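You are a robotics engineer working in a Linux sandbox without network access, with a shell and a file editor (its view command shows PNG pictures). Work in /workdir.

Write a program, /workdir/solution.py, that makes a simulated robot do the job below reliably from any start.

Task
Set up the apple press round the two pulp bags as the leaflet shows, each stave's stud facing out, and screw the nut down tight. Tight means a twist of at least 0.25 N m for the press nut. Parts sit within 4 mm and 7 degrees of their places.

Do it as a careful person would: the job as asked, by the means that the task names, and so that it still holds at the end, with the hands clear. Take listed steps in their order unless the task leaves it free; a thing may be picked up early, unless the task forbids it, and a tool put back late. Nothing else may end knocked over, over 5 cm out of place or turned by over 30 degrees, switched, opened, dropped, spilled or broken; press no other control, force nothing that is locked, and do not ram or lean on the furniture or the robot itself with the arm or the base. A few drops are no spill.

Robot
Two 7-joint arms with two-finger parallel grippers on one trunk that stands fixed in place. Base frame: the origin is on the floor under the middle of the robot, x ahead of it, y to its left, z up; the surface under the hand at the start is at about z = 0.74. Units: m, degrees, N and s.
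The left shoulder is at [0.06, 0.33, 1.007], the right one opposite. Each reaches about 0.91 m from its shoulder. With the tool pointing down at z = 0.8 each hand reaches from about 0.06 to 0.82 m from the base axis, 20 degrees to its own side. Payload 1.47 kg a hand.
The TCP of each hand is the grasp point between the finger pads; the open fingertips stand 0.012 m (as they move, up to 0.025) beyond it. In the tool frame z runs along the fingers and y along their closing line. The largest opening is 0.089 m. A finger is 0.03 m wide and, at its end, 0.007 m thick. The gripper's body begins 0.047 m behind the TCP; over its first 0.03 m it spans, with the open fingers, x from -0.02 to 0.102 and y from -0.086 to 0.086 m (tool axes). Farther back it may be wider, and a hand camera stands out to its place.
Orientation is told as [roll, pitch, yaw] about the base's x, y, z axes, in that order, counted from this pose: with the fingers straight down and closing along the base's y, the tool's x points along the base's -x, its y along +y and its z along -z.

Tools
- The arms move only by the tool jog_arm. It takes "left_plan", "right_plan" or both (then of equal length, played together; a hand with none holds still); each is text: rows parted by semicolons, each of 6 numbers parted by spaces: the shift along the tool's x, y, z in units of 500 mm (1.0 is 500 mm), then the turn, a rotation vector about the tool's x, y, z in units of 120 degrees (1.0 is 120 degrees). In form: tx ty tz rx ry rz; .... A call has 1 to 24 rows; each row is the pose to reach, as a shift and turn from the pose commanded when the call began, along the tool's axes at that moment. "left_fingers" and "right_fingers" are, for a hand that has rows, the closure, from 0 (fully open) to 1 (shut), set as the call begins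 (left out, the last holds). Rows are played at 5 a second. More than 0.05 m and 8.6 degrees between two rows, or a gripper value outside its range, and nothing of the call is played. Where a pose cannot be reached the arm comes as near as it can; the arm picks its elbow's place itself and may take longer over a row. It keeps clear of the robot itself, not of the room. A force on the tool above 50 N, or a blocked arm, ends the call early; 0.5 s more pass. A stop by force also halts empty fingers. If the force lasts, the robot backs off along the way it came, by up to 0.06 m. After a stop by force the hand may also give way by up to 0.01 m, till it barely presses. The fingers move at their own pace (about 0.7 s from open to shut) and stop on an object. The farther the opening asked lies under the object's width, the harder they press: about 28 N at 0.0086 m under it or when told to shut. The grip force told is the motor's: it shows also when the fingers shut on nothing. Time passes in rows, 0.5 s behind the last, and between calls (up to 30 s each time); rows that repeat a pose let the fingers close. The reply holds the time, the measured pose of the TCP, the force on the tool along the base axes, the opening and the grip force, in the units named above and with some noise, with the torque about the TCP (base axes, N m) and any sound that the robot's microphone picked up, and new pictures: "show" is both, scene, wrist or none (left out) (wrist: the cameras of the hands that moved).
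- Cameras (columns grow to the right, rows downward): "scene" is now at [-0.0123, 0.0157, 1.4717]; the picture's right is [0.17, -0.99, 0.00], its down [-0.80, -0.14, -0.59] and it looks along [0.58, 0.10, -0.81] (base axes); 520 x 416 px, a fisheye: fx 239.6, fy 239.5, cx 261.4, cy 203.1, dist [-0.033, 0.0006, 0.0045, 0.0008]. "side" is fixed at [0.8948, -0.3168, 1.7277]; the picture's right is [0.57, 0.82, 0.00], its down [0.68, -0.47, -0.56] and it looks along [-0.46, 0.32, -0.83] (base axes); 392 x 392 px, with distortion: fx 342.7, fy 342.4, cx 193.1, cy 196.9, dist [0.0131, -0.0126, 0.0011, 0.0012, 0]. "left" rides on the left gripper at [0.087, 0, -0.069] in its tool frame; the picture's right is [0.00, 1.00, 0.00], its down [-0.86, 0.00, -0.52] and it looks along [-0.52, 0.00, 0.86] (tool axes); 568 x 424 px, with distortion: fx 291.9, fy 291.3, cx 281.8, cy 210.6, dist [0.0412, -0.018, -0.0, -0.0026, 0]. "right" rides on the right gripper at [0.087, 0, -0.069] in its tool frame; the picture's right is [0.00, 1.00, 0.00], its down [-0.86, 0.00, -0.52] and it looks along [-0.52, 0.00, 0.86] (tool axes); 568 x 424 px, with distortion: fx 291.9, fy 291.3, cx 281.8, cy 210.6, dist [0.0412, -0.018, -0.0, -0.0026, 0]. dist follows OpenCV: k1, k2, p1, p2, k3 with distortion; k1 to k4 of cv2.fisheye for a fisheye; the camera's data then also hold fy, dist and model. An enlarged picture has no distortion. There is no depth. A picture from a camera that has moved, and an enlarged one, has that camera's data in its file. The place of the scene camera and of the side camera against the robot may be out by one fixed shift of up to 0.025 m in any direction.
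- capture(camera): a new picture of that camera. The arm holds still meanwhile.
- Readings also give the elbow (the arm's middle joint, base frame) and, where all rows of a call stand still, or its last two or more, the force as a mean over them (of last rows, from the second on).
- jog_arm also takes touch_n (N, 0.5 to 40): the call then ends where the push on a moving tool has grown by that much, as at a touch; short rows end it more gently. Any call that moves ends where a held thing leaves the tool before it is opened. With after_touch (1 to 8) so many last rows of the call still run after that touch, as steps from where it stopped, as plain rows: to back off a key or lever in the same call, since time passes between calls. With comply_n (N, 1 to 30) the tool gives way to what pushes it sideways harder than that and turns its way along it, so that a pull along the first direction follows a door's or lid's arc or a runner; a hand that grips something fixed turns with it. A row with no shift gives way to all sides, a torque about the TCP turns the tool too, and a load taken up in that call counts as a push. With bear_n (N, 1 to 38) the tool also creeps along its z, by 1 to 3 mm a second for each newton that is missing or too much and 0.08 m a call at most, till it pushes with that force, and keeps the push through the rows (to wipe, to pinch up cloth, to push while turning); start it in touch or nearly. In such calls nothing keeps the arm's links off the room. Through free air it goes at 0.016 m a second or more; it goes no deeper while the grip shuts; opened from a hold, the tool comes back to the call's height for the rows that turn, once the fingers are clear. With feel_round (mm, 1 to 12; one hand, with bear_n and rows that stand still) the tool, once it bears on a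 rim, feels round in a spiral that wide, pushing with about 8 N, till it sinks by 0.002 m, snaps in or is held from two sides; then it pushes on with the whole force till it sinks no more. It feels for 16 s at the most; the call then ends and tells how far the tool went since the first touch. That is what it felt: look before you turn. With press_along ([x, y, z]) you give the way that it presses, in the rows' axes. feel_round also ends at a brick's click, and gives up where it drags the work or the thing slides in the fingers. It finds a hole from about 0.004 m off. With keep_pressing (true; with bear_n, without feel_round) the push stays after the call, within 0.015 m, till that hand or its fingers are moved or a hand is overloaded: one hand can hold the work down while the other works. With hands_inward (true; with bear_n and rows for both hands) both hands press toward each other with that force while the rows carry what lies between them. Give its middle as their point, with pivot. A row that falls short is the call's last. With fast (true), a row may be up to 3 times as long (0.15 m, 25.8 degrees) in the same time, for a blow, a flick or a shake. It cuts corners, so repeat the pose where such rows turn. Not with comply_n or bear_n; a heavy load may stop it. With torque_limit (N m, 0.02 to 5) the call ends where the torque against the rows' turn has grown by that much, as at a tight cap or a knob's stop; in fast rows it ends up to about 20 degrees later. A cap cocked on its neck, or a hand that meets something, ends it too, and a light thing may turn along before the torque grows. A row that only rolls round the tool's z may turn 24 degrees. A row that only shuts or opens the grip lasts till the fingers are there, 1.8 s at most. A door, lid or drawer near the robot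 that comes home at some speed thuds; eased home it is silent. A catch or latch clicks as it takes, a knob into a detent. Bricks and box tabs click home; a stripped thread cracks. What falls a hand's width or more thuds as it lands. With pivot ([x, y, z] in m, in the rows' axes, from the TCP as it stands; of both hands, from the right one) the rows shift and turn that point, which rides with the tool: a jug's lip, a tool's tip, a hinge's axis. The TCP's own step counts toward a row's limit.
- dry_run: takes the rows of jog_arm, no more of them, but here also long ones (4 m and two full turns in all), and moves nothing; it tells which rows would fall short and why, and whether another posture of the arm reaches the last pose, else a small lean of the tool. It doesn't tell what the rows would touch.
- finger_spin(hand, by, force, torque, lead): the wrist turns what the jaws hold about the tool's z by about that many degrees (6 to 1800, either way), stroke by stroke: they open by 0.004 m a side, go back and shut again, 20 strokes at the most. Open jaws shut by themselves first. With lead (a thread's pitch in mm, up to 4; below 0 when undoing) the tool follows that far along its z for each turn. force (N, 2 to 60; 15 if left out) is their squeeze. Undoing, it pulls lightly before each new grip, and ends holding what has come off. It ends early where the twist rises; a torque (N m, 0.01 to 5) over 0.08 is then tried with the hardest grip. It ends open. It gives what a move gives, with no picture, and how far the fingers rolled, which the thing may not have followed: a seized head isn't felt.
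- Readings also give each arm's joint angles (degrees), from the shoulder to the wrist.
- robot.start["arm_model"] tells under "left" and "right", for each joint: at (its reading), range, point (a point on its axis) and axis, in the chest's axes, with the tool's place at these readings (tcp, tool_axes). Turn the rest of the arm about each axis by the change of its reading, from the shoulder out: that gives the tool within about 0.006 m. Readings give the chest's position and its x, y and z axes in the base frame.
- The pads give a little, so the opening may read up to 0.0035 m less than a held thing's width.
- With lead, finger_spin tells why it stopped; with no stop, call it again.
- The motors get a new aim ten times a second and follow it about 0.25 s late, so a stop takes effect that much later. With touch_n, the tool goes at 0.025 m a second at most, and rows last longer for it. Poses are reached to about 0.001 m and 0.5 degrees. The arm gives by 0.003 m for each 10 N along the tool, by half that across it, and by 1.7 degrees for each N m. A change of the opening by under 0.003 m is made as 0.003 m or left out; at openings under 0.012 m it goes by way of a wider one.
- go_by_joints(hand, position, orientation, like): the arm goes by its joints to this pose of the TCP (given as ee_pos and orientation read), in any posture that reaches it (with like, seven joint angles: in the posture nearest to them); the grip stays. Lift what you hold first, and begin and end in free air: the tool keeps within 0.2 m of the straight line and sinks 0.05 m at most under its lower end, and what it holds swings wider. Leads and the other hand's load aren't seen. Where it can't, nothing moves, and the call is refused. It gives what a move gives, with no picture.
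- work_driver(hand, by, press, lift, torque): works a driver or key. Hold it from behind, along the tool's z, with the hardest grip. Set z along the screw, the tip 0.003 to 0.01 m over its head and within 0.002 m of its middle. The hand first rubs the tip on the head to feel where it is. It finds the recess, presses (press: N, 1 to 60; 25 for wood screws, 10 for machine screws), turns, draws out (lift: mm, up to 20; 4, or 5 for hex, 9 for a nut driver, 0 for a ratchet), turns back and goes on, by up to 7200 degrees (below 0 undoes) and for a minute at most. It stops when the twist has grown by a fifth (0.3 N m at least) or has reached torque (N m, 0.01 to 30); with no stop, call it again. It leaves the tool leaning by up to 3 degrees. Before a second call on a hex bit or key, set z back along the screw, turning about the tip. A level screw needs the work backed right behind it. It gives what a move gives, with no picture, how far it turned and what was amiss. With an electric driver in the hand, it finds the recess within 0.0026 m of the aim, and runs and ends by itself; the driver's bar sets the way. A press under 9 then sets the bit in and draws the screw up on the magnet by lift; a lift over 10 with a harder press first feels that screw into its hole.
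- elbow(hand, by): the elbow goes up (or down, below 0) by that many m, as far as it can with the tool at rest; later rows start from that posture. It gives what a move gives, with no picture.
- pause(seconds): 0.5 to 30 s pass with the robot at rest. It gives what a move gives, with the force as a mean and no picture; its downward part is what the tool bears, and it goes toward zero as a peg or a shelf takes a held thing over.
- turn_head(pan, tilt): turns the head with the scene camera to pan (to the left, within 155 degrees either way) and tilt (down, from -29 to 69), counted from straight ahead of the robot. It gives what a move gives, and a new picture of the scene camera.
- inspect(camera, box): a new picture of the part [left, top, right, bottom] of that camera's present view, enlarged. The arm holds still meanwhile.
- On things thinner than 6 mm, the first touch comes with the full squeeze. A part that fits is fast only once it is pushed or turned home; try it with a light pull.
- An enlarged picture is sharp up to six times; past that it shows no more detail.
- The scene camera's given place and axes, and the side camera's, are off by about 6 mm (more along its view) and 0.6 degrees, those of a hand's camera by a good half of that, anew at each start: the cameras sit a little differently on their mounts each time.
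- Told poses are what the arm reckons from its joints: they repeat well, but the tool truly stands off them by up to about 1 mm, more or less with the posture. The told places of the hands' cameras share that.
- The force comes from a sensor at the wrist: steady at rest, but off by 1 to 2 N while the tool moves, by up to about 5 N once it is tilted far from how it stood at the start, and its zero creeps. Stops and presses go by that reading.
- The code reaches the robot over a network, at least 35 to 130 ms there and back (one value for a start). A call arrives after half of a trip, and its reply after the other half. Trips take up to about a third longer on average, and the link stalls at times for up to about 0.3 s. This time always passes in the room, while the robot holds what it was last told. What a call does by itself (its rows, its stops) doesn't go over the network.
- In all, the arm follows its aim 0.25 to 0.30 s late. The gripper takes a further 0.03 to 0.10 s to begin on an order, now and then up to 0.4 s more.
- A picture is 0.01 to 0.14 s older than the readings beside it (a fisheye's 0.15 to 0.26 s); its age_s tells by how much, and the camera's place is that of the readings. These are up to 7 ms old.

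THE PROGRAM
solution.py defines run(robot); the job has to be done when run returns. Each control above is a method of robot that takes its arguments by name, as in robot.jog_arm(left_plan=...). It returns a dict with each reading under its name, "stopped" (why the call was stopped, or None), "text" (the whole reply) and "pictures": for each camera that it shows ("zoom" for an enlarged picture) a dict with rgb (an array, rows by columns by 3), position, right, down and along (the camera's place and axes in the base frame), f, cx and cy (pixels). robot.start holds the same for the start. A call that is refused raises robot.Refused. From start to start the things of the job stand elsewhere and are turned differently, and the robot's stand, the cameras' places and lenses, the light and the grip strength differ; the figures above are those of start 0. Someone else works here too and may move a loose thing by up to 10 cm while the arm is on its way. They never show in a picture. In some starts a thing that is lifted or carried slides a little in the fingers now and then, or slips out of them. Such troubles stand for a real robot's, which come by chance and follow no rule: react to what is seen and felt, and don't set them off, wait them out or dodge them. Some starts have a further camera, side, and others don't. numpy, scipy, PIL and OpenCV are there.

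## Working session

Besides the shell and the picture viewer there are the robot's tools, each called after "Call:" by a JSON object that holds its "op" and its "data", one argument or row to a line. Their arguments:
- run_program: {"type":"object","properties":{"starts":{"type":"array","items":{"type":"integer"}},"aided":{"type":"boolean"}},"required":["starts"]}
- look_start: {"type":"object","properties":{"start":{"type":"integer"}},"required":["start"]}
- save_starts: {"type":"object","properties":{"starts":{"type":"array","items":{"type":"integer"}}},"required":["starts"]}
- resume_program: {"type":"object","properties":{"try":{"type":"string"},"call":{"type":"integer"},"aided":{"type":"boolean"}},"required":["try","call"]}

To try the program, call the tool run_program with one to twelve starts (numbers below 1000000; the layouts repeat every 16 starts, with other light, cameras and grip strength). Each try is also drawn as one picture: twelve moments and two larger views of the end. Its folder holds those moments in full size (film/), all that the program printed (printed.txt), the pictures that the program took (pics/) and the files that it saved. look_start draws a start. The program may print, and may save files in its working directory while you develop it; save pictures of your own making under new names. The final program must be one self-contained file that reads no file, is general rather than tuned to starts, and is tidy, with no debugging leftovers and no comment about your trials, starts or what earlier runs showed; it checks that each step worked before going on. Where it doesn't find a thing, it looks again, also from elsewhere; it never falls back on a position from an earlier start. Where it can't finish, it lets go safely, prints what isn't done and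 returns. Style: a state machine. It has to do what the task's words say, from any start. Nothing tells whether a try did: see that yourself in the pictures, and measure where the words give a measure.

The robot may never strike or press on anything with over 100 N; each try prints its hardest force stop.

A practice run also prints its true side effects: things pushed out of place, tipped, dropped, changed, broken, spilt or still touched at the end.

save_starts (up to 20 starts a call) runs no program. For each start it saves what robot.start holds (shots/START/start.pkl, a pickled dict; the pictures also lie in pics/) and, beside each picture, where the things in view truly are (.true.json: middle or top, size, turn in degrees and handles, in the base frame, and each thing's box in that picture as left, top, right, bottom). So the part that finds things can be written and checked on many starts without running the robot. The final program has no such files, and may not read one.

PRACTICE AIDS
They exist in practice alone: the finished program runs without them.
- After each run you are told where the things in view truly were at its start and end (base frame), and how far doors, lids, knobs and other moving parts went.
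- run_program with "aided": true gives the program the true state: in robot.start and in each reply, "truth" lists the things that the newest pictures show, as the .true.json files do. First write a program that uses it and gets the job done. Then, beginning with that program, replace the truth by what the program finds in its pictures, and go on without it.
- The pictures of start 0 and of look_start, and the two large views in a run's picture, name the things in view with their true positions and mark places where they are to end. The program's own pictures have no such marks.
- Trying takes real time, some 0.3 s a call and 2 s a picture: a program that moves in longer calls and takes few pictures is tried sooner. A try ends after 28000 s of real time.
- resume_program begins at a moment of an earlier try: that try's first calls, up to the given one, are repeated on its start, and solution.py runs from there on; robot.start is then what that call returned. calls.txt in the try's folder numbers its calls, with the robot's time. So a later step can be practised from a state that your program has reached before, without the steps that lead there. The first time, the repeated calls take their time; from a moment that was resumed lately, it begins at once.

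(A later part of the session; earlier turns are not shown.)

```bash
cd /workdir && cat src/i_job.py
```

```text
# ---------------------------------------------------------------- the job

# Where the left camera looks from and at, counted from the press, and how it is turned; the right one mirrors it.
CLOSE_STATIONS = [((-0.03, 0.10, 0.33), 180), ((0.02, 0.06, 0.36), 70), ((-0.16, -0.04, 0.31), 220)]
WIDE_STATIONS = [((-0.15, 0.12, 0.43), (-0.18, 0.12, 0)), ((-0.04, 0.30, 0.43), (-0.06, 0.30, 0)),
                 ((0.12, 0.16, 0.43), (0.05, 0.18, 0)), ((0.02, 0.24, 0.43), (0.18, 0.16, 0)),
                 ((0.10, 0.50, 0.43), (0.08, 0.42, 0)), ((-0.15, 0.50, 0.43), (-0.18, 0.43, 0))]
SETBACKS_IN_A_ROW, MOST_VISITS = 18, 10
# Things that lie this far before the press are near the bench's edge.
NEAR_EDGE = 0.16
HOOP_WEIGHT, STAVE_SPREAD = 2.6, 1.7 * MM
TRUINGS, UPRIGHT = 3, 4 * MM
TIGHT, MOST_STROKES, NUT_CLEARANCE = 0.45, 24, 72 * MM
SNUG, NUT_GRIP, NUT_DOWN = 0.25, (0, 0, 223 * MM), 196 * MM


class State(enum.Enum):
    """Each state is run by the job's method of that name, which gives the next one."""

    FIND_PRESS = enum.auto()
    CALIBRATE = enum.auto()
    SURVEY = enum.auto()
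    RELOCATE = enum.auto()
    CHOOSE = enum.auto()
    LOOK = enum.auto()
    PICK = enum.auto()
    DRAG = enum.auto()
    CARRY = enum.auto()
    INSPECT = enum.auto()
    HAND_OVER = enum.auto()
    LINE_UP = enum.auto()
    SEAT = enum.auto()
    VERIFY = enum.auto()
    SET_DOWN = enum.auto()
    TRUE_UP = enum.auto()
    SCREW = enum.auto()
    REGRIP = enum.auto()
    TIGHTEN = enum.auto()
    CHECK_NUT = enum.auto()
    RECOVER = enum.auto()
    FINISH = enum.auto()
    DONE = enum.auto()


class Job:
    """The state machine. A state that fails raises a Setback, which leads to RECOVER."""

    def __init__(self, robot):
        self.bench = Bench()
        self.arms = left, right = Arm(robot, 'left', self.bench), Arm(robot, 'right', self.bench)
        left.other, right.other = right, left
        self.planner = Planner(self.bench, self.arms)
        self.seats, self.plan, self.unsure_spot, self.doubted, self.idle = [], None, None, None, None
        self.setbacks = self.surveys = self.parts_seen = self.strokes = 0
        self.calibrated = self.relocated = self.tight = False
        self.truings = TRUINGS

    def run(self, state=State.FIND_PRESS):
        visits = collections.Counter()
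        while state is not State.DONE:
            state = state if self.setbacks <= SETBACKS_IN_A_ROW else State.FINISH
            stage = state, self.setbacks, self.strokes, sum(len(seats) for _, seats in self.open_steps())
            visits[stage] += 1
            try:
                if visits[stage] > MOST_VISITS:
                    raise Setback('this leads nowhere')
                state = getattr(self, state.name.lower())()
            except Setback as setback:
                print(f'{state.name}: {setback}')
                state, self.setbacks = State.RECOVER, self.setbacks + 1

    @property
    def holder(self):
        return next((arm for arm in self.arms if arm.held), None)

    def open_steps(self):
        """The leaflet's steps that are still to do, each with the seats that are left."""
        filled = [(part.kind, part.seat) for part in self.bench.parts]
        steps = [(kind, [seat for seat in seats if (kind, seat) not in filled]) for kind, seats in STEPS]
        return [(kind, seats) for kind, seats in steps if seats]

    def park(self):
        """Sends both arms home, beginning with one that has a way."""
        with contextlib.suppress(Setback):
            self.arms[0].go_home()
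        for arm in self.arms[::-1]:
            arm.go_home()

    def sidestep(self):
        """A shift of the cameras that differs from each look round to the next."""
        self.surveys += 1
        return turn(Z, 137 * self.surveys)[:3, :3] @ [0.06, 0, -0.03] * (self.surveys > 2)

    def press_views(self, arm, aside=0):
        middle, mirror = self.bench.press.pose[:3, 3], np.array([1, arm.sign, 1])
        arm.ready_to_look()
        return [arm.picture(middle + 0.07 * Z, 0.125) for eye, yaw in CLOSE_STATIONS
                if arm.aim(middle + mirror * np.add(eye, aside), middle + 0.07 * Z, arm.sign * yaw)]

    def wide_views(self, arm, aside):
        middle, mirror = self.bench.press.pose[:3, 3], np.array([1, arm.sign, 1])
        return [arm.picture() for eye, target in WIDE_STATIONS
                if arm.aim(middle + mirror * (eye + aside), middle + mirror * (target + aside * [1, 1, 0]), 180)]

    def near_views(self, spot, aside):
        arm = self.arms[int(spot[1] < self.bench.press.pose[1, 3])]
        arm.ready_to_look()
        spot, offsets = np.array([*spot[:2], TABLE + 0.02]), level(circle(0.11, 6, 180), 0.36)[[0, 2, 4, 1, 5, 3]]
        views = (arm.picture() for offset in offsets if arm.aim(spot + offset * [1, arm.sign, 1] + aside, spot, 180))
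        return list(itertools.islice(views, 3))

    def closer_looks(self, arm, part):
        """Views of a part on the press: first one from where the hand is, then that with two more from aside."""
        views = [arm.picture(part.middle, part.shape.radius + 0.02)]
        yield views
        for sight in level(circle(0.35, 2, 90), 1):
            with contextlib.suppress(NoWay):
                arm.look(part.middle, [sight], 0.26)
                views.append(arm.picture(part.middle, part.shape.radius + 0.03))
        yield views

    def search(self, views, middle, reach):
        self.bench.survey(views, middle[:2] - reach, middle[:2] + reach)

    # ------------------------------------------------------------ finding things

    def find_press(self):
        self.park()
        aside, views = self.sidestep(), []
        for arm in self.arms:
            arm.ready_to_look()
            eye, target = aside + [0.40, arm.sign * 0.28, 1.2], aside * [2, 3, 0] + [0.52, arm.sign * 0.03, TABLE]
            if not arm.aim(eye, target, 180):
                raise Setback(f'the {arm.side} arm cannot look over the bench')
            views.append(arm.picture())
            arm.camera.learn_colours(views[-1:])
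        self.bench.find_press(views)
        return State.CALIBRATE

    def calibrate(self):
        """Measures the press and the cameras' mounts from many sides, and finds all the other things."""
        middle, aside, close, wide = self.bench.press.pose[:3, 3], self.sidestep(), [], []
        for arm in self.arms[::-1]:
            close += self.press_views(arm, aside * [0.5, 0.5, -0.5])
            wide += self.wide_views(arm, aside)
        self.bench.press.pose, quality = calibrate(self.bench.press.pose, close + wide)
        if quality < 0.7 - 0.04 * self.setbacks:
            raise Setback('the pictures of the press base do not agree')
        for arm in self.arms:
            arm.camera.learn_colours([view for view in wide if view.camera is arm.camera])
        self.search(wide, middle + 0.03 * X, [0.38, 0.7])
        self.calibrated, self.parts_seen = True, len(self.bench.parts)
        return State.CHOOSE

    def survey(self):
        """Looks round the spot that is in doubt; over the whole bench if there is none or that doesn't help."""
        spot, self.unsure_spot, aside = self.unsure_spot, None, self.sidestep()
        if spot is not None:
            self.search(self.near_views(spot, aside / 2), spot, 0.24)
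            return State.SURVEY if len(self.bench.parts) < self.parts_seen else State.CHOOSE
        close, wide = [], []
        for arm in self.arms:
            close += self.press_views(arm)
            wide += self.wide_views(arm, aside)
        self.bench.find_press(close)
        self.search(wide, self.bench.press.pose[:3, 3] + 0.03 * X, [0.38, 0.7])
        self.parts_seen = len(self.bench.parts)
        return State.CHOOSE

    def relocate(self):
        """Finds the press again with the free hand's camera."""
        self.plan, self.relocated = None, True
        self.bench.find_press(self.press_views(self.holder.other))
        return State.CARRY

    # ------------------------------------------------------------ taking a part

    def choose(self):
        """Plans to take a part for the next step; else to draw one clear, or to lay aside what is next to one."""
        kind, self.seats = next(iter(self.open_steps()), (NUTS, []))
        parts = self.bench.strays()[:1] or (self.bench.loose(kind) if self.seats else self.bench.of(NUTS))
        if parts and parts[0].kind is not kind:
            kind, self.seats = parts[0].kind, []
        if not parts:
            raise Setback(f'no {kind.name} is in sight')
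        if self.needs_truing(kind) and not self.bench.strays():
            return State.TRUE_UP
        self.plan = self.planner.pick(parts, self.seats)[1] or self.planner.drag(parts, self.seats)[1]
        if not self.plan:
            self.plan, self.seats = self.planner.pick(self.bench.neighbours(parts), [])[1], []
        if not self.plan:
            raise Setback(f'no {kind.name} can be reached')
        return State.LOOK

    def look(self):
        """Measures the chosen part from above it."""
        arm, part, tool, posture, way, opening = self.plan[:6]
        arm.other.make_way(tool)
        if arm.opening > opening + 3 * MM:
            arm.fingers(opening)
        arm.travel(way[:1], postures=[posture])
        before, view = part.pose, arm.picture(part.middle, part.shape.radius + 0.035)
        if not self.bench.refit(part, [view], MARGINS[-1] if self.setbacks else 0):
            raise Setback(f'the {part.kind.name} is not where it was')
        distance, angle = apart(part.pose @ inverse(before) @ tool, tool)
        if distance > 12 * MM or angle > 12:
            return State.CHOOSE
        if isinstance(self.plan, Drag):
            return State.DRAG
        posture = arm.trace([tool], arm.joints)
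        found = posture is not None and self.planner.approach(arm, part, self.plan.grasp, posture)
        if not found:
            raise Setback(f'the {part.kind.name} has less room than it seemed')
        self.plan = found[1]
        return State.PICK

    def pick(self):
        arm, part, _, _, way, opening, grasp = self.plan
        if arm.ease_in(way, opening) > 2.5 * MM:
            raise Setback(f'the fingers met something on their way to the {part.kind.name}')
        self.bench.vacated.append(part.middle[:2])
        part.pose, self.idle = part.pose @ grasp.roll, arm.wrench
        arm.grip(part, grasp.width)
        if part.seat is not None:
            return State.SCREW
        if (outwards := self.bench.press.pose[0, 3] - part.middle[0]) > NEAR_EDGE:
            arm.lift_inwards(min(0.1, outwards - NEAR_EDGE + 0.04))
        arm.leave()
        if part.kind is HOOPS:
            arm.measure_load(arm.picture(part.middle, part.shape.radius + 0.04))
        return State.CARRY

    def drag(self):
        arm, part, tool, _, way, opening, by = self.plan
        arm.ease_in(way, opening)
        if not arm.feel(raised(tool, -0.01), 3, 2 * MM):
            raise Setback(f'the fingers found no {part.kind.name} to draw')
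        arm.play([arm.tool, *line(arm.tool, shift(by) @ arm.tool, 5 * MM)], bear_n=6)
        part.pose = shift(by) @ part.pose
        arm.leave()
        self.unsure_spot, self.setbacks = part.middle, self.setbacks + 1
        return State.SURVEY

    # ------------------------------------------------------------ bringing it to its seat

    def carry(self):
        """Decides how the part in hand gets to a seat."""
        arm, self.plan = self.holder, None
        part = arm.held
        if self.seats and not self.needs_truing(part.kind):
            self.plan = self.planner.seating(arm, part.kind, arm.hold, arm.width, self.seats, part)[1]
            if self.plan:
                return State.INSPECT if part.kind is STAVES and not part.stud_seen else State.LINE_UP
        if self.seats and part.kind in PASSED:
            self.plan = self.planner.hand_over(arm, self.seats)[1]
        return State.HAND_OVER if self.plan else State.SET_DOWN

    def check_stave(self, view):
        """Measures the stave in hand and looks for its stud; tells whether that is where it was taken to be."""
        arm = self.holder
        arm.measure_load(view)
        before = arm.held.pose
        find_stud(arm.held, [view], [arm.body], resting=False)
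        arm.take(arm.held, arm.width)
        return apart(before, arm.held.pose)[1] < 90

    def inspect(self):
        """Shows the other camera the face of the stave that is likeliest to have the stud."""
        arm, self.plan = self.holder, None
        stave, other = arm.held, arm.other
        other.go_home()
        spots = self.planner.meeting_spots(other, stave)
        facing = [2 * (1 - unit(other.chain.points[1] + 0.3 * X - T[:3, 3]) @ T[:3, 0]) for T in spots]
        arm.travel([T @ inverse(arm.hold) for T in spots], facing + np.sin(np.arange(len(spots)) * self.setbacks))
        sights = unit([(1, y, z) for y in (0, 0.6, -0.6) for z in (0.6, 0, -0.6)]) @ stave.pose[:3, :3].T
        studs = place(inverse(arm.tool) @ stave.pose, [STUD, STUD * [1, 1, -1]])
        hidden = [arm.body[0].hides(place(inverse(arm.tool), stave.middle + 0.2 * sight), studs) @ [3, 0.5]
                  for sight in sights]
        other.look(stave.middle, sights, 0.2, np.array(hidden))
        self.check_stave(other.picture(stave.middle, 0.07))
        if not stave.stud_seen:
            raise Setback('the stud was not on the side that was looked at')
        return State.CARRY

    def hand_over(self):
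        giver, part, tool, posture, grasp, taker_posture = self.plan
        taker, opening = giver.other, grasp.width + 2 * PASSING_SLACK
        if not giver.is_at(tool):
            taker.go_home()
            giver.travel([tool], postures=[posture])
        if abs(taker.opening - opening) > 0.03:
            taker.fingers(opening)
        stand_off = backed(part.pose @ grasp.pose, STAND_OFF)
        taker.travel([stand_off], postures=[taker.trace([stand_off], taker_posture)])
        view = taker.picture(part.middle, max(part.shape.radius + 0.01, 0.07))
        if part.kind is not STAVES:
            giver.measure_load(view)
        elif not self.check_stave(view):
            return State.CARRY
        elif not part.stud_seen:
            return State.INSPECT
        tool = part.pose @ grasp.pose
        if not can_pass(inverse(giver.hold), giver.width, grasp) or apart(backed(tool, STAND_OFF), stand_off)[0] > 0.02:
            raise Setback(f'the {part.kind.name} has slid in the fingers')
        if taker.ease_in([backed(tool, STAND_OFF / 2), tool], opening) > 2.5 * MM:
            raise Setback(f'the fingers met something on their way to the {part.kind.name}')
        taker.grip(part, grasp.width)
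        giver.fingers(giver.width + 2 * PASSING_SLACK)
        giver.move(backed(giver.tool, STAND_OFF))
        return State.CARRY

    def side_view(self, arm):
        """The other camera's view of the press and the load over it, shifted to show the press where it is."""
        other, target = arm.other, arm.held.middle - 0.04 * Z
        sights = np.vstack([level(circle(1, 12, heading(arm.tool)), height) for height in (0.7, 1.2)])
        other.look(target, sights, 0.27, 4 * abs(sights @ arm.tool[:3, 0]) + 2 * (sights @ arm.tool[:3, 0] < -0.1))
        view = other.picture(target, 0.11)
        if (shown := self.bench.press_as_shown(view, [arm.body])) is not None:
            view.tool = self.bench.press.pose @ inverse(shown) @ view.tool
        return view

    def line_up(self):
        """Brings the part over its seat, and measures both in one picture."""
        arm, part, _, posture, _, _, T = self.plan
        kind = part.kind
        arm.other.go_home()
        for halt in kind.halts:
            entry = self.bench.press.pose @ T @ shift(kind.entry) @ inverse(arm.hold)
            overs = [raised(entry, halt + more) for more in (0, 15 * MM, 30 * MM)]
            arm.travel(overs, np.arange(3), [arm.trace([over], posture) for over in overs])
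            view = arm.picture((part.middle + place(raised(self.bench.press.pose @ T, halt), kind.shape.middle)) / 2,
                               max(kind.shape.radius + 0.04, 0.085))
            before, fit = part.pose, arm.measure_load(view)
        if kind is HOOPS and apart(before, part.pose)[1] > 5:
            raise Setback('the hoop has turned in the fingers, and may have knocked the staves')
        if (press := self.bench.press_as_shown(view)) is not None:
            self.bench.move_press(press)
        elif not self.relocated:
            return State.RELOCATE
        if kind is HOOPS:
            arm.measure_load(view, self.side_view(arm))
        if kind is STAVES and part is not self.doubted and has_slid(before, fit, view):
            self.doubted, part.stud_seen = part, False
            return State.INSPECT
        tool = raised(self.bench.press.pose @ T @ inverse(arm.hold), kind.drop)
        if Mover(arm.width, self.bench.bodies(part)).room(tool, MM) < 0:
            raise Setback(f'the {kind.name} has slid too far in the fingers')
        return State.SEAT

    def lower(self, goal):
        """Lowers the part in hand by feel; tells whether it has come to rest."""
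        arm = self.holder
        tool = goal @ inverse(arm.hold)
        if arm.held.kind is HOOPS:
            return arm.settle(goal, HOOP_WEIGHT)
        if arm.held.kind is STAVES:
            # The studs reach only just under the hoop, so each stave is stood against its socket's outer wall.
            outer = shift(STAVE_SPREAD * goal[:3, 0]) @ tool
            return arm.feel(raised(outer, -8 * MM), 5, 4 * MM, [raised(tool, 9 * MM), raised(outer, 5 * MM)])
        return arm.feel(raised(tool, -8 * MM), 5, 4 * MM)

    def seat(self):
        """Lowers the part into its seat, feeling round for a hole where it stops short, and lets go of it."""
        arm, part, _, _, opening, seat, T = self.plan
        kind, goal = part.kind, self.bench.press.pose @ T
        arm.move(raised(goal @ inverse(arm.hold), kind.entry[2]), speed=0.08)
        self.idle, self.relocated = arm.wrench, False
        at_rest = self.lower(goal)
        if kind in (STAVES, BRIDGES, WASHERS) and (part.pose - goal)[2, 3] > kind.leeway:
            arm.play([arm.tool] * 2, bear_n=8, feel_round=3)
            if kind is STAVES and (part.pose - goal)[2, 3] < kind.leeway:
                at_rest = self.lower(part.pose)
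        height = (part.pose - goal)[2, 3]
        if not at_rest or height > kind.leeway:
            arm.move(raised(arm.tool, kind.entry[2] - height), speed=0.08)
            part.stud_seen = False
            raise Setback(f'the {kind.name} stopped {height / MM:.0f} mm over its seat')
        part.seat = seat
        if kind is NUTS:
            return State.SCREW
        arm.release(opening)
        part.pose = goal
        arm.leave()
        return State.VERIFY

    def verify(self):
        """Checks that the part has stayed in its seat; a stave also for its stud, unless that was just inspected."""
        arm, part = self.plan[:2]
        for views in self.closer_looks(arm, part):
            is_seated = self.bench.is_seated(part, views)
            unproven = part.kind is STAVES and part is not self.doubted
            if is_seated and not (unproven and lacks_stud(part.pose, views, self.bench.bodies(part))):
                break
        else:
            part.seat, part.stud_seen, self.doubted = None, False, part
            raise Setback(f'the {part.kind.name} does not sit right')
        self.plan, self.setbacks, self.truings = None, 0, TRUINGS * (part.kind is not PLATES)
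        return State.CHOOSE

    def set_down(self):
        """Lays the part in hand on a free spot."""
        arm = self.holder
        self.setbacks += 1
        self.plan = self.planner.clearing(arm, self.seats)[1]
        if not self.plan:
            raise Setback(f'there is no free spot for the {arm.held.kind.name}')
        _, part, tool, posture, opening = self.plan[:5]
        arm.other.make_way(tool)
        arm.travel([raised(tool, 0.03)], postures=[arm.trace([raised(tool, 0.03)], posture)])
        arm.feel(raised(tool, TABLE - tool[2, 3]), 5)
        arm.release(opening)
        arm.leave()
        self.plan, self.unsure_spot = None, part.middle
        return State.SURVEY

    # ------------------------------------------------------------ keeping the staves upright

    def needs_truing(self, kind):
        """Whether the staves are still to be checked; the hoop and the half plates only fit if none leans."""
        return kind in (HOOPS, PLATES) and self.seats and self.truings

    def true_up(self):
        """Looks at the staves from all round, and pushes those that lean upright."""
        arm = self.arms[self.truings % 2]
        views = self.press_views(arm, (TRUINGS - self.truings) * np.array([0.02, 0.02, 0]))
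        leans = {stave: self.bench.lean(stave, views) for stave in self.bench.seated(STAVES)}
        for stave, lean in leans.items():
            if lean is None:
                stave.seat = None
                raise Setback('a stave has left its socket')
        leaning = [stave for stave, lean in leans.items() if abs(lean) > UPRIGHT]
        self.truings = self.truings - 1 if leaning else 0
        for stave in leaning:
            with contextlib.suppress(NoWay):
                arm.push_upright(stave, np.sign(leans[stave]))
        return State.CHOOSE

    # ------------------------------------------------------------ screwing the nut down

    def screw(self):
        """Turns the nut by half a turn about the spindle; in small steps from where the twist rises."""
        arm, press, start = self.holder, self.bench.press.pose, self.holder.tool
        rows = [press @ turn(Z, -angle) @ inverse(press) @ start for angle in np.linspace(0, 180, 24)[1:]]
        if arm.play(rows, bear_n=3, torque_limit=SNUG) or (arm.wrench - self.idle)[5] > SNUG / 2:
            return State.TIGHTEN
        self.bench.move_press(shift(*(arm.tool - rows[-1])[:2, 3] / 2, 0) @ press)
        return State.REGRIP

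    def tighten(self):
        """Turns the nut on in small steps, reading the twist at rest."""
        arm = self.holder
        for _ in range(12):
            if (arm.nudge(arm.tool @ turn(Z, 6)) - self.idle)[5] > TIGHT:
                return State.CHECK_NUT
        return State.REGRIP

    def regrip(self):
        """Opens the fingers clear of the nut's wings, goes back by half a turn and takes it again."""
        arm, nut = self.holder, self.holder.held
        self.strokes += 1
        if self.strokes > MOST_STROKES:
            return State.FINISH
        arm.release(NUT_CLEARANCE)
        upright = frame(place(self.bench.press.pose, NUT_GRIP), arm.tool[:3, 1], -Z)
        arm.play([arm.tool @ inverse(T) for T in STROKE[1:]])
        arm.move(upright @ inverse(STROKE[-1]))
        self.idle = arm.wrench
        arm.grip(nut, arm.width)
        return State.SCREW

    def check_nut(self):
        """Lets go of the nut, and sees whether it has come down on to the washer."""
        arm, nut = self.holder, self.holder.held
        arm.release(NUT_CLEARANCE)
        arm.leave()
        is_shown = any(self.bench.refit(nut, views, 0) for views in self.closer_looks(arm, nut))
        if is_shown and nut.pose[2, 3] > TABLE + NUT_DOWN:
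            raise Setback('the nut is stiff before it is down')
        self.tight = True
        return State.FINISH

    # ------------------------------------------------------------ after a setback, and at the end

    def recover(self):
        """Gets both hands into free air, and goes on with what is held or with a fresh look."""
        if self.plan:
            self.plan.arm.failed.append(self.plan.tool)
            self.plan, self.unsure_spot = None, self.plan.part.middle
        self.arms[0].call('pause', seconds=0.5)
        self.truings = TRUINGS
        if self.holder and self.holder.held.seat is not None:
            self.holder.release(NUT_CLEARANCE)
        for arm in sorted(self.arms, key=lambda arm: arm.held is not None):
            arm.leave()
        if self.holder or self.setbacks % 3 == 0:
            self.unsure_spot = None
        if self.holder:
            return State.SET_DOWN if self.setbacks % 5 == 0 else State.CARRY
        return State.SURVEY if self.calibrated else State.FIND_PRESS

    def finish(self):
        """Lets go of what is held, gets the hands clear, and tells what isn't done."""
        self.seats = []
        with contextlib.suppress(Setback):
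            if self.holder and self.holder.held.seat is not None:
                self.holder.release(NUT_CLEARANCE)
            if self.holder:
                self.set_down()
        with contextlib.suppress(Setback):
            if arm := self.holder:
                over = shift(*self.planner.free_spots(arm.held)[0] - arm.held.middle[:2], 0) @ arm.tool
                arm.feel(raised(over, TABLE - over[2, 3]), 5, via=[over])
                arm.release(arm.width + 0.01)
        for step in (*(arm.leave for arm in self.arms), self.park):
            with contextlib.suppress(Setback):
                step()
        left = [f'{len(seats)} x {kind.name} not set' for kind, seats in self.open_steps()]
        left += [] if self.tight else ['nut not tight']
        print('Not done: ' + ', '.join(left) + '.' if left else 'The press is set up and the nut is tight.')
        return State.DONE
```

```bash
cd /workdir && rm -rf tmp/src_058 && cp -r src tmp/src_058 && cp solution.py tmp/solution_058.py && md5sum solution.py
```

```text
c84f65676d3074ff86dafc1cfaac5865  solution.py
```

Call:
{"op": "run_program", "data": {
  "starts": [700,701,702,703,704,705,706,707,708,709,710,711],
  "aided": false
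}}

```text
start 700: the program ran to its end; ended at 1217 s after 601 calls; force stops 0; side effects: none; picture: runs/058_start700/film.png
truly, at the start (base frame, m): pulp bag middle [0.39, 0.289, 0.784], turned 89.0 degrees; half plate middle [0.35, 0.485, 0.761], turned 26.0 degrees; pulp bag middle [0.388, 0.208, 0.784], turned -91.0 degrees; half plate middle [0.335, -0.458, 0.761], turned -56.0 degrees; stave middle [0.5, 0.364, 0.746], turned 173.0 degrees; stave middle [0.585, 0.435, 0.746], turned 54.0 degrees; stave middle [0.494, 0.247, 0.754], turned 142.0 degrees; stave middle [0.498, 0.139, 0.777], turned 171.0 degrees; stave middle [0.3, 0.309, 0.749], turned -25.0 degrees; stave middle [0.602, -0.296, 0.746], turned 161.0 degrees; stave middle [0.558, -0.139, 0.768], turned 93.0 degrees; stave middle [0.465, -0.466, 0.746], turned -170.0 degrees; stave middle [0.529, -0.381, 0.796], turned 179.0 degrees; stave middle [0.618, -0.164, 0.748], turned 165.0 degrees; press hoop middle [0.353, -0.263, 0.748], turned 0.0 degrees; bridge block middle [0.262, 0.063, 0.752], turned -90.0 degrees
truly, at the end (base frame, m): pulp bag middle [0.486, 0.03, 0.816], turned 91.0 degrees; half plate middle [0.485, -0.032, 0.877], turned -90.0 degrees; pulp bag middle [0.485, -0.031, 0.816], turned -91.0 degrees; half plate middle [0.485, 0.032, 0.877], turned 90.0 degrees; stave middle [0.485, 0.065, 0.832], turned -180.0 degrees; stave middle [0.524, -0.053, 0.832], turned 36.0 degrees; stave middle [0.547, 0.02, 0.832], turned 108.0 degrees; stave middle [0.423, 0.02, 0.832], turned -108.0 degrees; stave middle [0.548, -0.02, 0.832], turned 72.0 degrees; stave middle [0.524, 0.053, 0.832], turned 144.0 degrees; stave middle [0.485, -0.065,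 0.832], turned 0.0 degrees; stave middle [0.446, 0.053, 0.832], turned -144.0 degrees; stave middle [0.422, -0.02, 0.832], turned -72.0 degrees; stave middle [0.446, -0.053, 0.832], turned -36.0 degrees; press hoop middle [0.485, 0.0, 0.87], turned 90.0 degrees; bridge block middle [0.486, 0.0, 0.91], turned -90.0 degrees
LOOK: the stave is not where it was
HAND_OVER: the stave has slid in the fingers
HAND_OVER: the left arm has no clear way
The press is set up and the nut is tight.

start 701: the program ran to its end; ended at 1121 s after 568 calls; force stops 0; side effects: none; picture: runs/058_start701/film.png
truly, at the start (base frame, m): pulp bag middle [0.395, 0.294, 0.784], turned 77.0 degrees; half plate middle [0.346, 0.463, 0.761], turned 77.0 degrees; pulp bag middle [0.376, 0.214, 0.784], turned -103.0 degrees; half plate middle [0.446, -0.491, 0.761], turned 11.0 degrees; stave middle [0.6, 0.454, 0.746], turned 44.0 degrees; stave middle [0.641, 0.439, 0.796], turned -45.0 degrees; stave middle [0.621, 0.022, 0.746], turned -28.0 degrees; stave middle [0.615, 0.336, 0.746], turned 177.0 degrees; stave middle [0.29, 0.016, 0.746], turned -110.0 degrees; stave middle [0.614, -0.314, 0.746], turned -176.0 degrees; stave middle [0.329, -0.345, 0.746], turned -38.0 degrees; stave middle [0.609, -0.15, 0.746], turned -17.0 degrees; stave middle [0.604, -0.453, 0.748], turned 15.0 degrees; stave middle [0.396, -0.338, 0.752], turned -24.0 degrees; press hoop middle [0.39, -0.229, 0.748], turned -6.0 degrees; bridge block middle [0.28, 0.094, 0.752], turned 90.0 degrees
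truly, at the end (base frame, m): pulp bag middle [0.487, 0.03, 0.816], turned 91.0 degrees; half plate middle [0.486, -0.031, 0.877], turned -90.0 degrees; pulp bag middle [0.486, -0.03, 0.816], turned -91.0 degrees; half plate middle [0.485, 0.031, 0.877], turned 90.0 degrees; stave middle [0.547, -0.021, 0.832], turned 72.0 degrees; stave middle [0.523, 0.053, 0.832], turned 144.0 degrees; stave middle [0.447, -0.054, 0.832], turned -36.0 degrees; stave middle [0.485, -0.065, 0.832], turned -1.0 degrees; stave middle [0.524, -0.053, 0.832], turned 36.0 degrees; stave middle [0.446, 0.053, 0.832], turned -143.0 degrees; stave middle [0.423, 0.019, 0.832], turned -108.0 degrees; stave middle [0.547, 0.021, 0.832], turned 108.0 degrees; stave middle [0.423, -0.02, 0.832], turned -72.0 degrees; stave middle [0.485, 0.065, 0.832], turned -180.0 degrees; press hoop middle [0.485, -0.001, 0.87], turned 90.0 degrees; bridge block middle [0.486, 0.0, 0.91], turned 90.0 degrees
The press is set up and the nut is tight.

start 702: the program ran to its end; ended at 1181 s after 578 calls; force stops 0; side effects: none; picture: runs/058_start702/film.png
truly, at the start (base frame, m): pulp bag middle [0.37, 0.276, 0.784], turned 90.0 degrees; half plate middle [0.334, 0.468, 0.761], turned 163.0 degrees; pulp bag middle [0.37, 0.194, 0.784], turned -90.0 degrees; half plate middle [0.386, -0.415, 0.761], turned 126.0 degrees; stave middle [0.276, 0.187, 0.746], turned 168.0 degrees; stave middle [0.457, 0.327, 0.746], turned -5.0 degrees; stave middle [0.57, 0.471, 0.746], turned -2.0 degrees; stave middle [0.659, 0.341, 0.748], turned -118.0 degrees; stave middle [0.501, 0.462, 0.746], turned -29.0 degrees; stave middle [0.505, -0.135, 0.746], turned 115.0 degrees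; stave middle [0.251, -0.229, 0.746], turned -175.0 degrees; stave middle [0.586, -0.09, 0.746], turned 170.0 degrees; stave middle [0.617, -0.359, 0.746], turned -124.0 degrees; stave middle [0.55, -0.438, 0.746], turned 123.0 degrees; press hoop middle [0.385, -0.235, 0.748], turned 0.0 degrees; bridge block middle [0.286, 0.021, 0.752], turned 53.0 degrees
truly, at the end (base frame, m): pulp bag middle [0.486, 0.03, 0.816], turned 91.0 degrees; half plate middle [0.485, -0.031, 0.877], turned -90.0 degrees; pulp bag middle [0.486, -0.03, 0.816], turned -91.0 degrees; half plate middle [0.485, 0.031, 0.877], turned 90.0 degrees; stave middle [0.547, -0.021, 0.832], turned 72.0 degrees; stave middle [0.423, -0.02, 0.832], turned -72.0 degrees; stave middle [0.423, 0.02, 0.832], turned -108.0 degrees; stave middle [0.485, 0.065, 0.832], turned -180.0 degrees; stave middle [0.523, 0.053, 0.832], turned 144.0 degrees; stave middle [0.485, -0.065, 0.832], turned 0.0 degrees; stave middle [0.447, -0.053, 0.832], turned -35.0 degrees; stave middle [0.524, -0.053, 0.832], turned 36.0 degrees; stave middle [0.547, 0.02, 0.832], turned 108.0 degrees; stave middle [0.447, 0.053, 0.832], turned -144.0 degrees; press hoop middle [0.485, 0.0, 0.87], turned 90.0 degrees; bridge block middle [0.485, 0.0, 0.91], turned 90.0 degrees
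LOOK: the washer has less room than it seemed
The press is set up and the nut is tight.

start 703: the program ran to its end; ended at 1542 s after 674 calls; force stops 0; side effects: none; picture: runs/058_start703/film.png
truly, at the start (base frame, m): pulp bag middle [0.472, 0.213, 0.784], turned 85.0 degrees; half plate middle [0.508, 0.381, 0.761], turned 12.0 degrees; pulp bag middle [0.465, 0.132, 0.784], turned -95.0 degrees; half plate middle [0.456, -0.541, 0.761], turned -144.0 degrees; stave middle [0.367, 0.16, 0.749], turned -162.0 degrees; stave middle [0.631, 0.342, 0.746], turned -125.0 degrees; stave middle [0.413, 0.337, 0.746], turned 148.0 degrees; stave middle [0.34, 0.103, 0.745], turned 58.0 degrees; stave middle [0.715, -0.139, 0.746], turned -12.0 degrees; stave middle [0.425, -0.187, 0.746], turned 155.0 degrees; stave middle [0.54, -0.478, 0.746], turned -39.0 degrees; stave middle [0.544, -0.4, 0.748], turned 106.0 degrees; stave middle [0.689, -0.413, 0.748], turned 16.0 degrees; stave middle [0.595, -0.368, 0.796], turned -20.0 degrees; press hoop middle [0.442, -0.328, 0.748], turned -24.0 degrees; bridge block middle [0.378, 0.005, 0.752], turned -95.0 degrees
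truly, at the end (base frame, m): pulp bag middle [0.584, -0.021, 0.816], turned 90.0 degrees; half plate middle [0.585, -0.082, 0.877], turned -90.0 degrees; pulp bag middle [0.583, -0.08, 0.816], turned -90.0 degrees; half plate middle [0.585, -0.018, 0.877], turned 90.0 degrees; stave middle [0.547, -0.104, 0.832], turned -36.0 degrees; stave middle [0.522, -0.03, 0.832], turned -108.0 degrees; stave middle [0.647, -0.03, 0.832], turned 108.0 degrees; stave middle [0.647, -0.071, 0.832], turned 72.0 degrees; stave middle [0.523, -0.071, 0.832], turned -72.0 degrees; stave middle [0.547, 0.003, 0.832], turned -144.0 degrees; stave middle [0.585, 0.015, 0.832], turned -179.0 degrees; stave middle [0.585, -0.115, 0.832], turned 1.0 degrees; stave middle [0.624, -0.103, 0.832], turned 36.0 degrees; stave middle [0.623, 0.003, 0.832], turned 145.0 degrees; press hoop middle [0.585, -0.05, 0.87], turned 90.0 degrees; bridge block middle [0.586, -0.051, 0.91], turned -90.0 degrees
PICK: the bag left the left hand
PICK: the fingers met something on their way to the hoop
The press is set up and the nut is tight.

start 704: the program ran to its end; ended at 1085 s after 561 calls; force stops 0; side effects: none; picture: runs/058_start704/film.png
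truly, at the start (base frame, m): pulp bag middle [0.353, 0.3, 0.784], turned 92.0 degrees; half plate middle [0.303, 0.46, 0.761], turned -116.0 degrees; pulp bag middle [0.356, 0.218, 0.784], turned -88.0 degrees; half plate middle [0.607, -0.177, 0.761], turned 3.0 degrees; stave middle [0.501, 0.514, 0.746], turned 130.0 degrees; stave middle [0.471, 0.278, 0.746], turned -21.0 degrees; stave middle [0.389, 0.399, 0.746], turned 171.0 degrees; stave middle [0.332, 0.376, 0.75], turned -13.0 degrees; stave middle [0.629, 0.168, 0.746], turned 159.0 degrees; stave middle [0.597, -0.288, 0.746], turned 174.0 degrees; stave middle [0.437, -0.445, 0.746], turned 49.0 degrees; stave middle [0.382, -0.443, 0.746], turned 45.0 degrees; stave middle [0.442, -0.191, 0.759], turned 76.0 degrees; stave middle [0.426, -0.374, 0.748], turned 80.0 degrees; press hoop middle [0.397, -0.186, 0.748], turned 85.0 degrees; bridge block middle [0.269, 0.107, 0.752], turned -85.0 degrees
truly, at the end (base frame, m): pulp bag middle [0.486, 0.08, 0.816], turned 91.0 degrees; half plate middle [0.485, 0.018, 0.877], turned -90.0 degrees; pulp bag middle [0.486, 0.019, 0.816], turned -91.0 degrees; half plate middle [0.485, 0.082, 0.877], turned 90.0 degrees; stave middle [0.524, 0.102, 0.832], turned 144.0 degrees; stave middle [0.423, 0.07, 0.832], turned -108.0 degrees; stave middle [0.484, -0.015, 0.832], turned 0.0 degrees; stave middle [0.423, 0.03, 0.832], turned -72.0 degrees; stave middle [0.485, 0.115, 0.832], turned -180.0 degrees; stave middle [0.547, 0.071, 0.832], turned 108.0 degrees; stave middle [0.548, 0.03, 0.832], turned 72.0 degrees; stave middle [0.523, -0.003, 0.832], turned 36.0 degrees; stave middle [0.447, 0.103, 0.832], turned -144.0 degrees; stave middle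 [0.447, -0.003, 0.832], turned -36.0 degrees; press hoop middle [0.486, 0.05, 0.87], turned 90.0 degrees; bridge block middle [0.485, 0.05, 0.91], turned -90.0 degrees
The press is set up and the nut is tight.

start 705: the program ran to its end; ended at 1251 s after 583 calls; force stops 0; side effects: none; picture: runs/058_start705/film.png
truly, at the start (base frame, m): pulp bag middle [0.412, 0.179, 0.784], turned 91.0 degrees; half plate middle [0.463, 0.322, 0.761], turned 53.0 degrees; pulp bag middle [0.413, 0.097, 0.784], turned -89.0 degrees; half plate middle [0.343, -0.463, 0.761], turned 67.0 degrees; stave middle [0.651, 0.045, 0.746], turned 136.0 degrees; stave middle [0.321, 0.063, 0.752], turned -47.0 degrees; stave middle [0.671, 0.148, 0.746], turned -69.0 degrees; stave middle [0.402, 0.034, 0.746], turned 88.0 degrees; stave middle [0.631, 0.307, 0.748], turned 39.0 degrees; stave middle [0.457, -0.481, 0.746], turned 123.0 degrees; stave middle [0.68, -0.289, 0.746], turned -162.0 degrees; stave middle [0.657, -0.462, 0.746], turned -155.0 degrees; stave middle [0.674, -0.382, 0.796], turned 135.0 degrees; stave middle [0.599, -0.524, 0.746], turned 99.0 degrees; press hoop middle [0.435, -0.335, 0.748], turned 0.0 degrees; bridge block middle [0.325, -0.027, 0.752], turned 95.0 degrees
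truly, at the end (base frame, m): pulp bag middle [0.534, -0.07, 0.816], turned 90.0 degrees; half plate middle [0.535, -0.07, 0.877], turned 90.0 degrees; pulp bag middle [0.533, -0.131, 0.816], turned -90.0 degrees; half plate middle [0.535, -0.132, 0.877], turned -90.0 degrees; stave middle [0.535, -0.034, 0.832], turned 180.0 degrees; stave middle [0.496, -0.153, 0.832], turned -36.0 degrees; stave middle [0.597, -0.081, 0.832], turned 108.0 degrees; stave middle [0.573, -0.153, 0.832], turned 36.0 degrees; stave middle [0.535, -0.166, 0.832], turned 0.0 degrees; stave middle [0.496, -0.047, 0.832], turned -144.0 degrees; stave middle [0.473, -0.079, 0.832], turned -108.0 degrees; stave middle [0.473, -0.12, 0.832], turned -72.0 degrees; stave middle [0.574, -0.048, 0.832], turned 144.0 degrees; stave middle [0.597, -0.12, 0.832], turned 72.0 degrees; press hoop middle [0.534, -0.1, 0.87], turned 90.0 degrees; bridge block middle [0.536, -0.1, 0.91], turned 90.0 degrees
The press is set up and the nut is tight.

start 706: the program ran to its end; ended at 1104 s after 580 calls; force stops 0; side effects: none; picture: runs/058_start706/film.png
truly, at the start (base frame, m): pulp bag middle [0.37, 0.276, 0.784], turned 90.0 degrees; half plate middle [0.441, 0.439, 0.761], turned 47.0 degrees; pulp bag middle [0.37, 0.194, 0.784], turned -90.0 degrees; half plate middle [0.359, -0.445, 0.761], turned -83.0 degrees; stave middle [0.453, 0.162, 0.746], turned -1.0 degrees; stave middle [0.609, 0.145, 0.751], turned -119.0 degrees; stave middle [0.581, 0.253, 0.746], turned -1.0 degrees; stave middle [0.521, 0.489, 0.746], turned 83.0 degrees; stave middle [0.484, 0.297, 0.746], turned -13.0 degrees; stave middle [0.404, -0.399, 0.748], turned 99.0 degrees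; stave middle [0.368, -0.517, 0.746], turned 44.0 degrees; stave middle [0.327, -0.331, 0.746], turned -107.0 degrees; stave middle [0.619, -0.088, 0.746], turned -146.0 degrees; stave middle [0.62, -0.196, 0.746], turned -8.0 degrees; press hoop middle [0.369, -0.228, 0.748], turned 3.0 degrees; bridge block middle [0.311, 0.056, 0.752], turned -78.0 degrees
truly, at the end (base frame, m): pulp bag middle [0.487, 0.029, 0.816], turned 90.0 degrees; half plate middle [0.486, -0.032, 0.877], turned -90.0 degrees; pulp bag middle [0.487, -0.03, 0.816], turned -91.0 degrees; half plate middle [0.486, 0.032, 0.877], turned 90.0 degrees; stave middle [0.523, -0.053, 0.832], turned 36.0 degrees; stave middle [0.446, 0.053, 0.832], turned -143.0 degrees; stave middle [0.547, -0.021, 0.832], turned 72.0 degrees; stave middle [0.524, 0.052, 0.832], turned 144.0 degrees; stave middle [0.447, -0.053, 0.832], turned -36.0 degrees; stave middle [0.485, -0.065, 0.832], turned 0.0 degrees; stave middle [0.547, 0.02, 0.832], turned 108.0 degrees; stave middle [0.423, -0.019, 0.832], turned -72.0 degrees; stave middle [0.423, 0.021, 0.832], turned -108.0 degrees; stave middle [0.485, 0.065, 0.832], turned -180.0 degrees; press hoop middle [0.485, 0.001, 0.87], turned 90.0 degrees; bridge block middle [0.485, 0.0, 0.91], turned -90.0 degrees
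The press is set up and the nut is tight.

start 707: the program ran to its end; ended at 1185 s after 597 calls; force stops 0; side effects: none; picture: runs/058_start707/film.png
truly, at the start (base frame, m): pulp bag middle [0.35, 0.174, 0.784], turned 77.0 degrees; half plate middle [0.558, 0.368, 0.761], turned 157.0 degrees; pulp bag middle [0.332, 0.095, 0.784], turned -103.0 degrees; half plate middle [0.445, -0.603, 0.761], turned -49.0 degrees; stave middle [0.496, 0.115, 0.748], turned 144.0 degrees; stave middle [0.597, 0.097, 0.748], turned 161.0 degrees; stave middle [0.464, 0.393, 0.746], turned 156.0 degrees; stave middle [0.642, 0.107, 0.747], turned -29.0 degrees; stave middle [0.458, 0.208, 0.748], turned 78.0 degrees; stave middle [0.569, -0.501, 0.746], turned -63.0 degrees; stave middle [0.23, -0.284, 0.742], turned -70.0 degrees; stave middle [0.448, -0.442, 0.746], turned 176.0 degrees; stave middle [0.346, -0.566, 0.746], turned -4.0 degrees; stave middle [0.599, -0.39, 0.746], turned 176.0 degrees; press hoop middle [0.361, -0.334, 0.748], turned 8.0 degrees; bridge block middle [0.261, -0.025, 0.752], turned -90.0 degrees
truly, at the end (base frame, m): pulp bag middle [0.486, -0.07, 0.816], turned 89.0 degrees; half plate middle [0.485, -0.069, 0.877], turned 90.0 degrees; pulp bag middle [0.483, -0.13, 0.816], turned -90.0 degrees; half plate middle [0.485, -0.132, 0.877], turned -90.0 degrees; stave middle [0.447, -0.153, 0.832], turned -36.0 degrees; stave middle [0.547, -0.121, 0.832], turned 72.0 degrees; stave middle [0.547, -0.08, 0.832], turned 108.0 degrees; stave middle [0.523, -0.153, 0.832], turned 36.0 degrees; stave middle [0.523, -0.047, 0.832], turned 144.0 degrees; stave middle [0.423, -0.12, 0.832], turned -72.0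 degrees; stave middle [0.485, -0.165, 0.832], turned 1.0 degrees; stave middle [0.485, -0.035, 0.832], turned -180.0 degrees; stave middle [0.423, -0.08, 0.832], turned -108.0 degrees; stave middle [0.446, -0.048, 0.832], turned -143.0 degrees; press hoop middle [0.485, -0.101, 0.87], turned 90.0 degrees; bridge block middle [0.486, -0.099, 0.91], turned -90.0 degrees
LOOK: the stave is not where it was
PICK: the left hand missed the nut
The press is set up and the nut is tight.

start 708: the program ran to its end; ended at 1136 s after 566 calls; force stops 0; side effects: none; picture: runs/058_start708/film.png
truly, at the start (base frame, m): pulp bag middle [0.352, 0.297, 0.784], turned 85.0 degrees; half plate middle [0.305, 0.436, 0.761], turned 65.0 degrees; pulp bag middle [0.345, 0.216, 0.784], turned -95.0 degrees; half plate middle [0.329, -0.469, 0.761], turned -78.0 degrees; stave middle [0.428, 0.372, 0.749], turned 12.0 degrees; stave middle [0.601, 0.167, 0.746], turned -34.0 degrees; stave middle [0.599, 0.227, 0.747], turned -33.0 degrees; stave middle [0.473, 0.42, 0.746], turned -9.0 degrees; stave middle [0.614, 0.393, 0.753], turned 74.0 degrees; stave middle [0.46, -0.467, 0.746], turned -35.0 degrees; stave middle [0.615, -0.453, 0.746], turned 150.0 degrees; stave middle [0.65, -0.19, 0.748], turned 157.0 degrees; stave middle [0.456, -0.365, 0.746], turned -134.0 degrees; stave middle [0.676, -0.3, 0.746], turned 20.0 degrees; press hoop middle [0.365, -0.257, 0.748], turned -13.0 degrees; bridge block middle [0.255, 0.098, 0.752], turned 76.0 degrees
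truly, at the end (base frame, m): pulp bag middle [0.486, 0.03, 0.816], turned 91.0 degrees; half plate middle [0.485, -0.033, 0.877], turned -90.0 degrees; pulp bag middle [0.486, -0.03, 0.816], turned -91.0 degrees; half plate middle [0.486, 0.031, 0.877], turned 90.0 degrees; stave middle [0.446, -0.053, 0.832], turned -36.0 degrees; stave middle [0.547, -0.021, 0.832], turned 72.0 degrees; stave middle [0.523, -0.053, 0.832], turned 36.0 degrees; stave middle [0.446, 0.052, 0.832], turned -144.0 degrees; stave middle [0.523, 0.052, 0.832], turned 144.0 degrees; stave middle [0.484, 0.065, 0.832], turned 180.0 degrees; stave middle [0.423, -0.02, 0.832], turned -72.0 degrees; stave middle [0.485, -0.066, 0.832], turned 0.0 degrees; stave middle [0.547, 0.02, 0.832], turned 108.0 degrees; stave middle [0.423, 0.019, 0.832], turned -108.0 degrees; press hoop middle [0.484, 0.0, 0.87], turned 90.0 degrees; bridge block middle [0.485, 0.0, 0.91], turned 90.0 degrees
The press is set up and the nut is tight.

start 709: the program ran to its end; ended at 1155 s after 575 calls; force stops 0; side effects: none; picture: runs/058_start709/film.png
truly, at the start (base frame, m): pulp bag middle [0.37, 0.376, 0.784], turned 90.0 degrees; half plate middle [0.351, 0.566, 0.761], turned -85.0 degrees; pulp bag middle [0.37, 0.294, 0.784], turned -90.0 degrees; half plate middle [0.382, -0.378, 0.761], turned 162.0 degrees; stave middle [0.475, 0.46, 0.746], turned 153.0 degrees; stave middle [0.48, 0.396, 0.747], turned 154.0 degrees; stave middle [0.608, 0.453, 0.746], turned 168.0 degrees; stave middle [0.569, 0.228, 0.746], turned 154.0 degrees; stave middle [0.292, 0.514, 0.746], turned -111.0 degrees; stave middle [0.491, -0.363, 0.746], turned 1.0 degrees; stave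 middle [0.319, 0.059, 0.746], turned -82.0 degrees; stave middle [0.308, 0.004, 0.796], turned -59.0 degrees; stave middle [0.374, -0.272, 0.746], turned -91.0 degrees; stave middle [0.632, -0.052, 0.746], turned -107.0 degrees; press hoop middle [0.402, -0.138, 0.748], turned -89.0 degrees; bridge block middle [0.265, 0.174, 0.752], turned 96.0 degrees
truly, at the end (base frame, m): pulp bag middle [0.485, 0.131, 0.816], turned 90.0 degrees; half plate middle [0.486, 0.131, 0.877], turned 90.0 degrees; pulp bag middle [0.485, 0.069, 0.816], turned -91.0 degrees; half plate middle [0.485, 0.069, 0.877], turned -90.0 degrees; stave middle [0.547, 0.079, 0.832], turned 72.0 degrees; stave middle [0.485, 0.035, 0.832], turned 0.0 degrees; stave middle [0.523, 0.153, 0.832], turned 144.0 degrees; stave middle [0.523, 0.047, 0.832], turned 36.0 degrees; stave middle [0.447, 0.047, 0.832], turned -36.0 degrees; stave middle [0.446, 0.153, 0.832], turned -144.0 degrees; stave middle [0.423, 0.079, 0.832], turned -72.0 degrees; stave middle [0.547, 0.12, 0.832], turned 108.0 degrees; stave middle [0.485, 0.166, 0.832], turned -180.0 degrees; stave middle [0.423, 0.12, 0.832], turned -107.0 degrees; press hoop middle [0.486, 0.101, 0.87], turned -90.0 degrees; bridge block middle [0.486, 0.1, 0.91], turned 89.0 degrees
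The press is set up and the nut is tight.

start 710: the program ran to its end; ended at 1182 s after 587 calls; force stops 0; side effects: none; picture: runs/058_start710/film.png
truly, at the start (base frame, m): pulp bag middle [0.42, 0.376, 0.784], turned 90.0 degrees; half plate middle [0.418, 0.563, 0.761], turned -166.0 degrees; pulp bag middle [0.42, 0.294, 0.784], turned -90.0 degrees; half plate middle [0.412, -0.337, 0.761], turned -18.0 degrees; stave middle [0.554, 0.546, 0.746], turned 131.0 degrees; stave middle [0.654, 0.527, 0.746], turned -153.0 degrees; stave middle [0.682, 0.435, 0.746], turned 82.0 degrees; stave middle [0.487, 0.23, 0.746], turned 138.0 degrees; stave middle [0.652, 0.361, 0.746], turned -27.0 degrees; stave middle [0.508, -0.375, 0.746], turned -137.0 degrees; stave middle [0.687, -0.242, 0.746], turned 179.0 degrees; stave middle [0.424, -0.042, 0.754], turned -179.0 degrees; stave middle [0.639, -0.074, 0.746], turned 18.0 degrees; stave middle [0.379, -0.239, 0.746], turned 59.0 degrees; press hoop middle [0.435, -0.135, 0.748], turned 0.0 degrees; bridge block middle [0.325, 0.149, 0.752], turned -147.0 degrees
truly, at the end (base frame, m): pulp bag middle [0.537, 0.13, 0.816], turned 91.0 degrees; half plate middle [0.535, 0.131, 0.877], turned 90.0 degrees; pulp bag middle [0.536, 0.07, 0.816], turned -91.0 degrees; half plate middle [0.535, 0.068, 0.877], turned -90.0 degrees; stave middle [0.535, 0.165, 0.832], turned 180.0 degrees; stave middle [0.473, 0.12, 0.832], turned -108.0 degrees; stave middle [0.496, 0.047, 0.832], turned -36.0 degrees; stave middle [0.597, 0.08, 0.832], turned 72.0 degrees; stave middle [0.497, 0.153, 0.832], turned -144.0 degrees; stave middle [0.573, 0.153, 0.832], turned 144.0 degrees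; stave middle [0.473, 0.079, 0.832], turned -72.0 degrees; stave middle [0.597, 0.12, 0.832], turned 108.0 degrees; stave middle [0.535, 0.034, 0.832], turned 0.0 degrees; stave middle [0.574, 0.047, 0.832], turned 36.0 degrees; press hoop middle [0.535, 0.1, 0.87], turned -90.0 degrees; bridge block middle [0.535, 0.1, 0.91], turned -90.0 degrees
PICK: the fingers met something on their way to the half plate
The press is set up and the nut is tight.

start 711: the program ran to its end; ended at 1171 s after 581 calls; force stops 0; side effects: none; picture: runs/058_start711/film.png
truly, at the start (base frame, m): pulp bag middle [0.374, 0.24, 0.784], turned 87.0 degrees; half plate middle [0.382, 0.429, 0.761], turned 172.0 degrees; pulp bag middle [0.37, 0.159, 0.784], turned -93.0 degrees; half plate middle [0.324, -0.478, 0.761], turned -172.0 degrees; stave middle [0.676, 0.328, 0.796], turned 15.0 degrees; stave middle [0.287, 0.255, 0.749], turned -15.0 degrees; stave middle [0.455, 0.134, 0.746], turned 169.0 degrees; stave middle [0.544, 0.426, 0.746], turned -95.0 degrees; stave middle [0.623, 0.132, 0.746], turned -171.0 degrees; stave middle [0.629, -0.173, 0.746], turned -113.0 degrees; stave middle [0.54, -0.411, 0.746], turned 170.0 degrees; stave middle [0.436, -0.506, 0.746], turned 38.0 degrees; stave middle [0.675, -0.276, 0.746], turned -162.0 degrees; stave middle [0.475, -0.412, 0.746], turned -18.0 degrees; press hoop middle [0.431, -0.289, 0.748], turned 2.0 degrees; bridge block middle [0.357, 0.045, 0.752], turned -100.0 degrees
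truly, at the end (base frame, m): pulp bag middle [0.537, -0.02, 0.816], turned 91.0 degrees; half plate middle [0.536, -0.019, 0.877], turned 90.0 degrees; pulp bag middle [0.537, -0.08, 0.816], turned -91.0 degrees; half plate middle [0.536, -0.081, 0.877], turned -90.0 degrees; stave middle [0.473, -0.03, 0.832], turned -108.0 degrees; stave middle [0.597, -0.071, 0.832], turned 72.0 degrees; stave middle [0.573, -0.103, 0.832], turned 36.0 degrees; stave middle [0.597, -0.03, 0.832], turned 108.0 degrees; stave middle [0.497, -0.103, 0.832], turned -36.0 degrees; stave middle [0.473, -0.071, 0.832], turned -71.0 degrees; stave middle [0.535, -0.116, 0.832], turned 0.0 degrees; stave middle [0.535, 0.015, 0.832], turned 180.0 degrees; stave middle [0.573, 0.003, 0.832], turned 144.0 degrees; stave middle [0.496, 0.003, 0.832], turned -144.0 degrees; press hoop middle [0.534, -0.05, 0.87], turned 90.0 degrees; bridge block middle [0.534, -0.05, 0.91], turned -90.0 degrees
The press is set up and the nut is tight.
```

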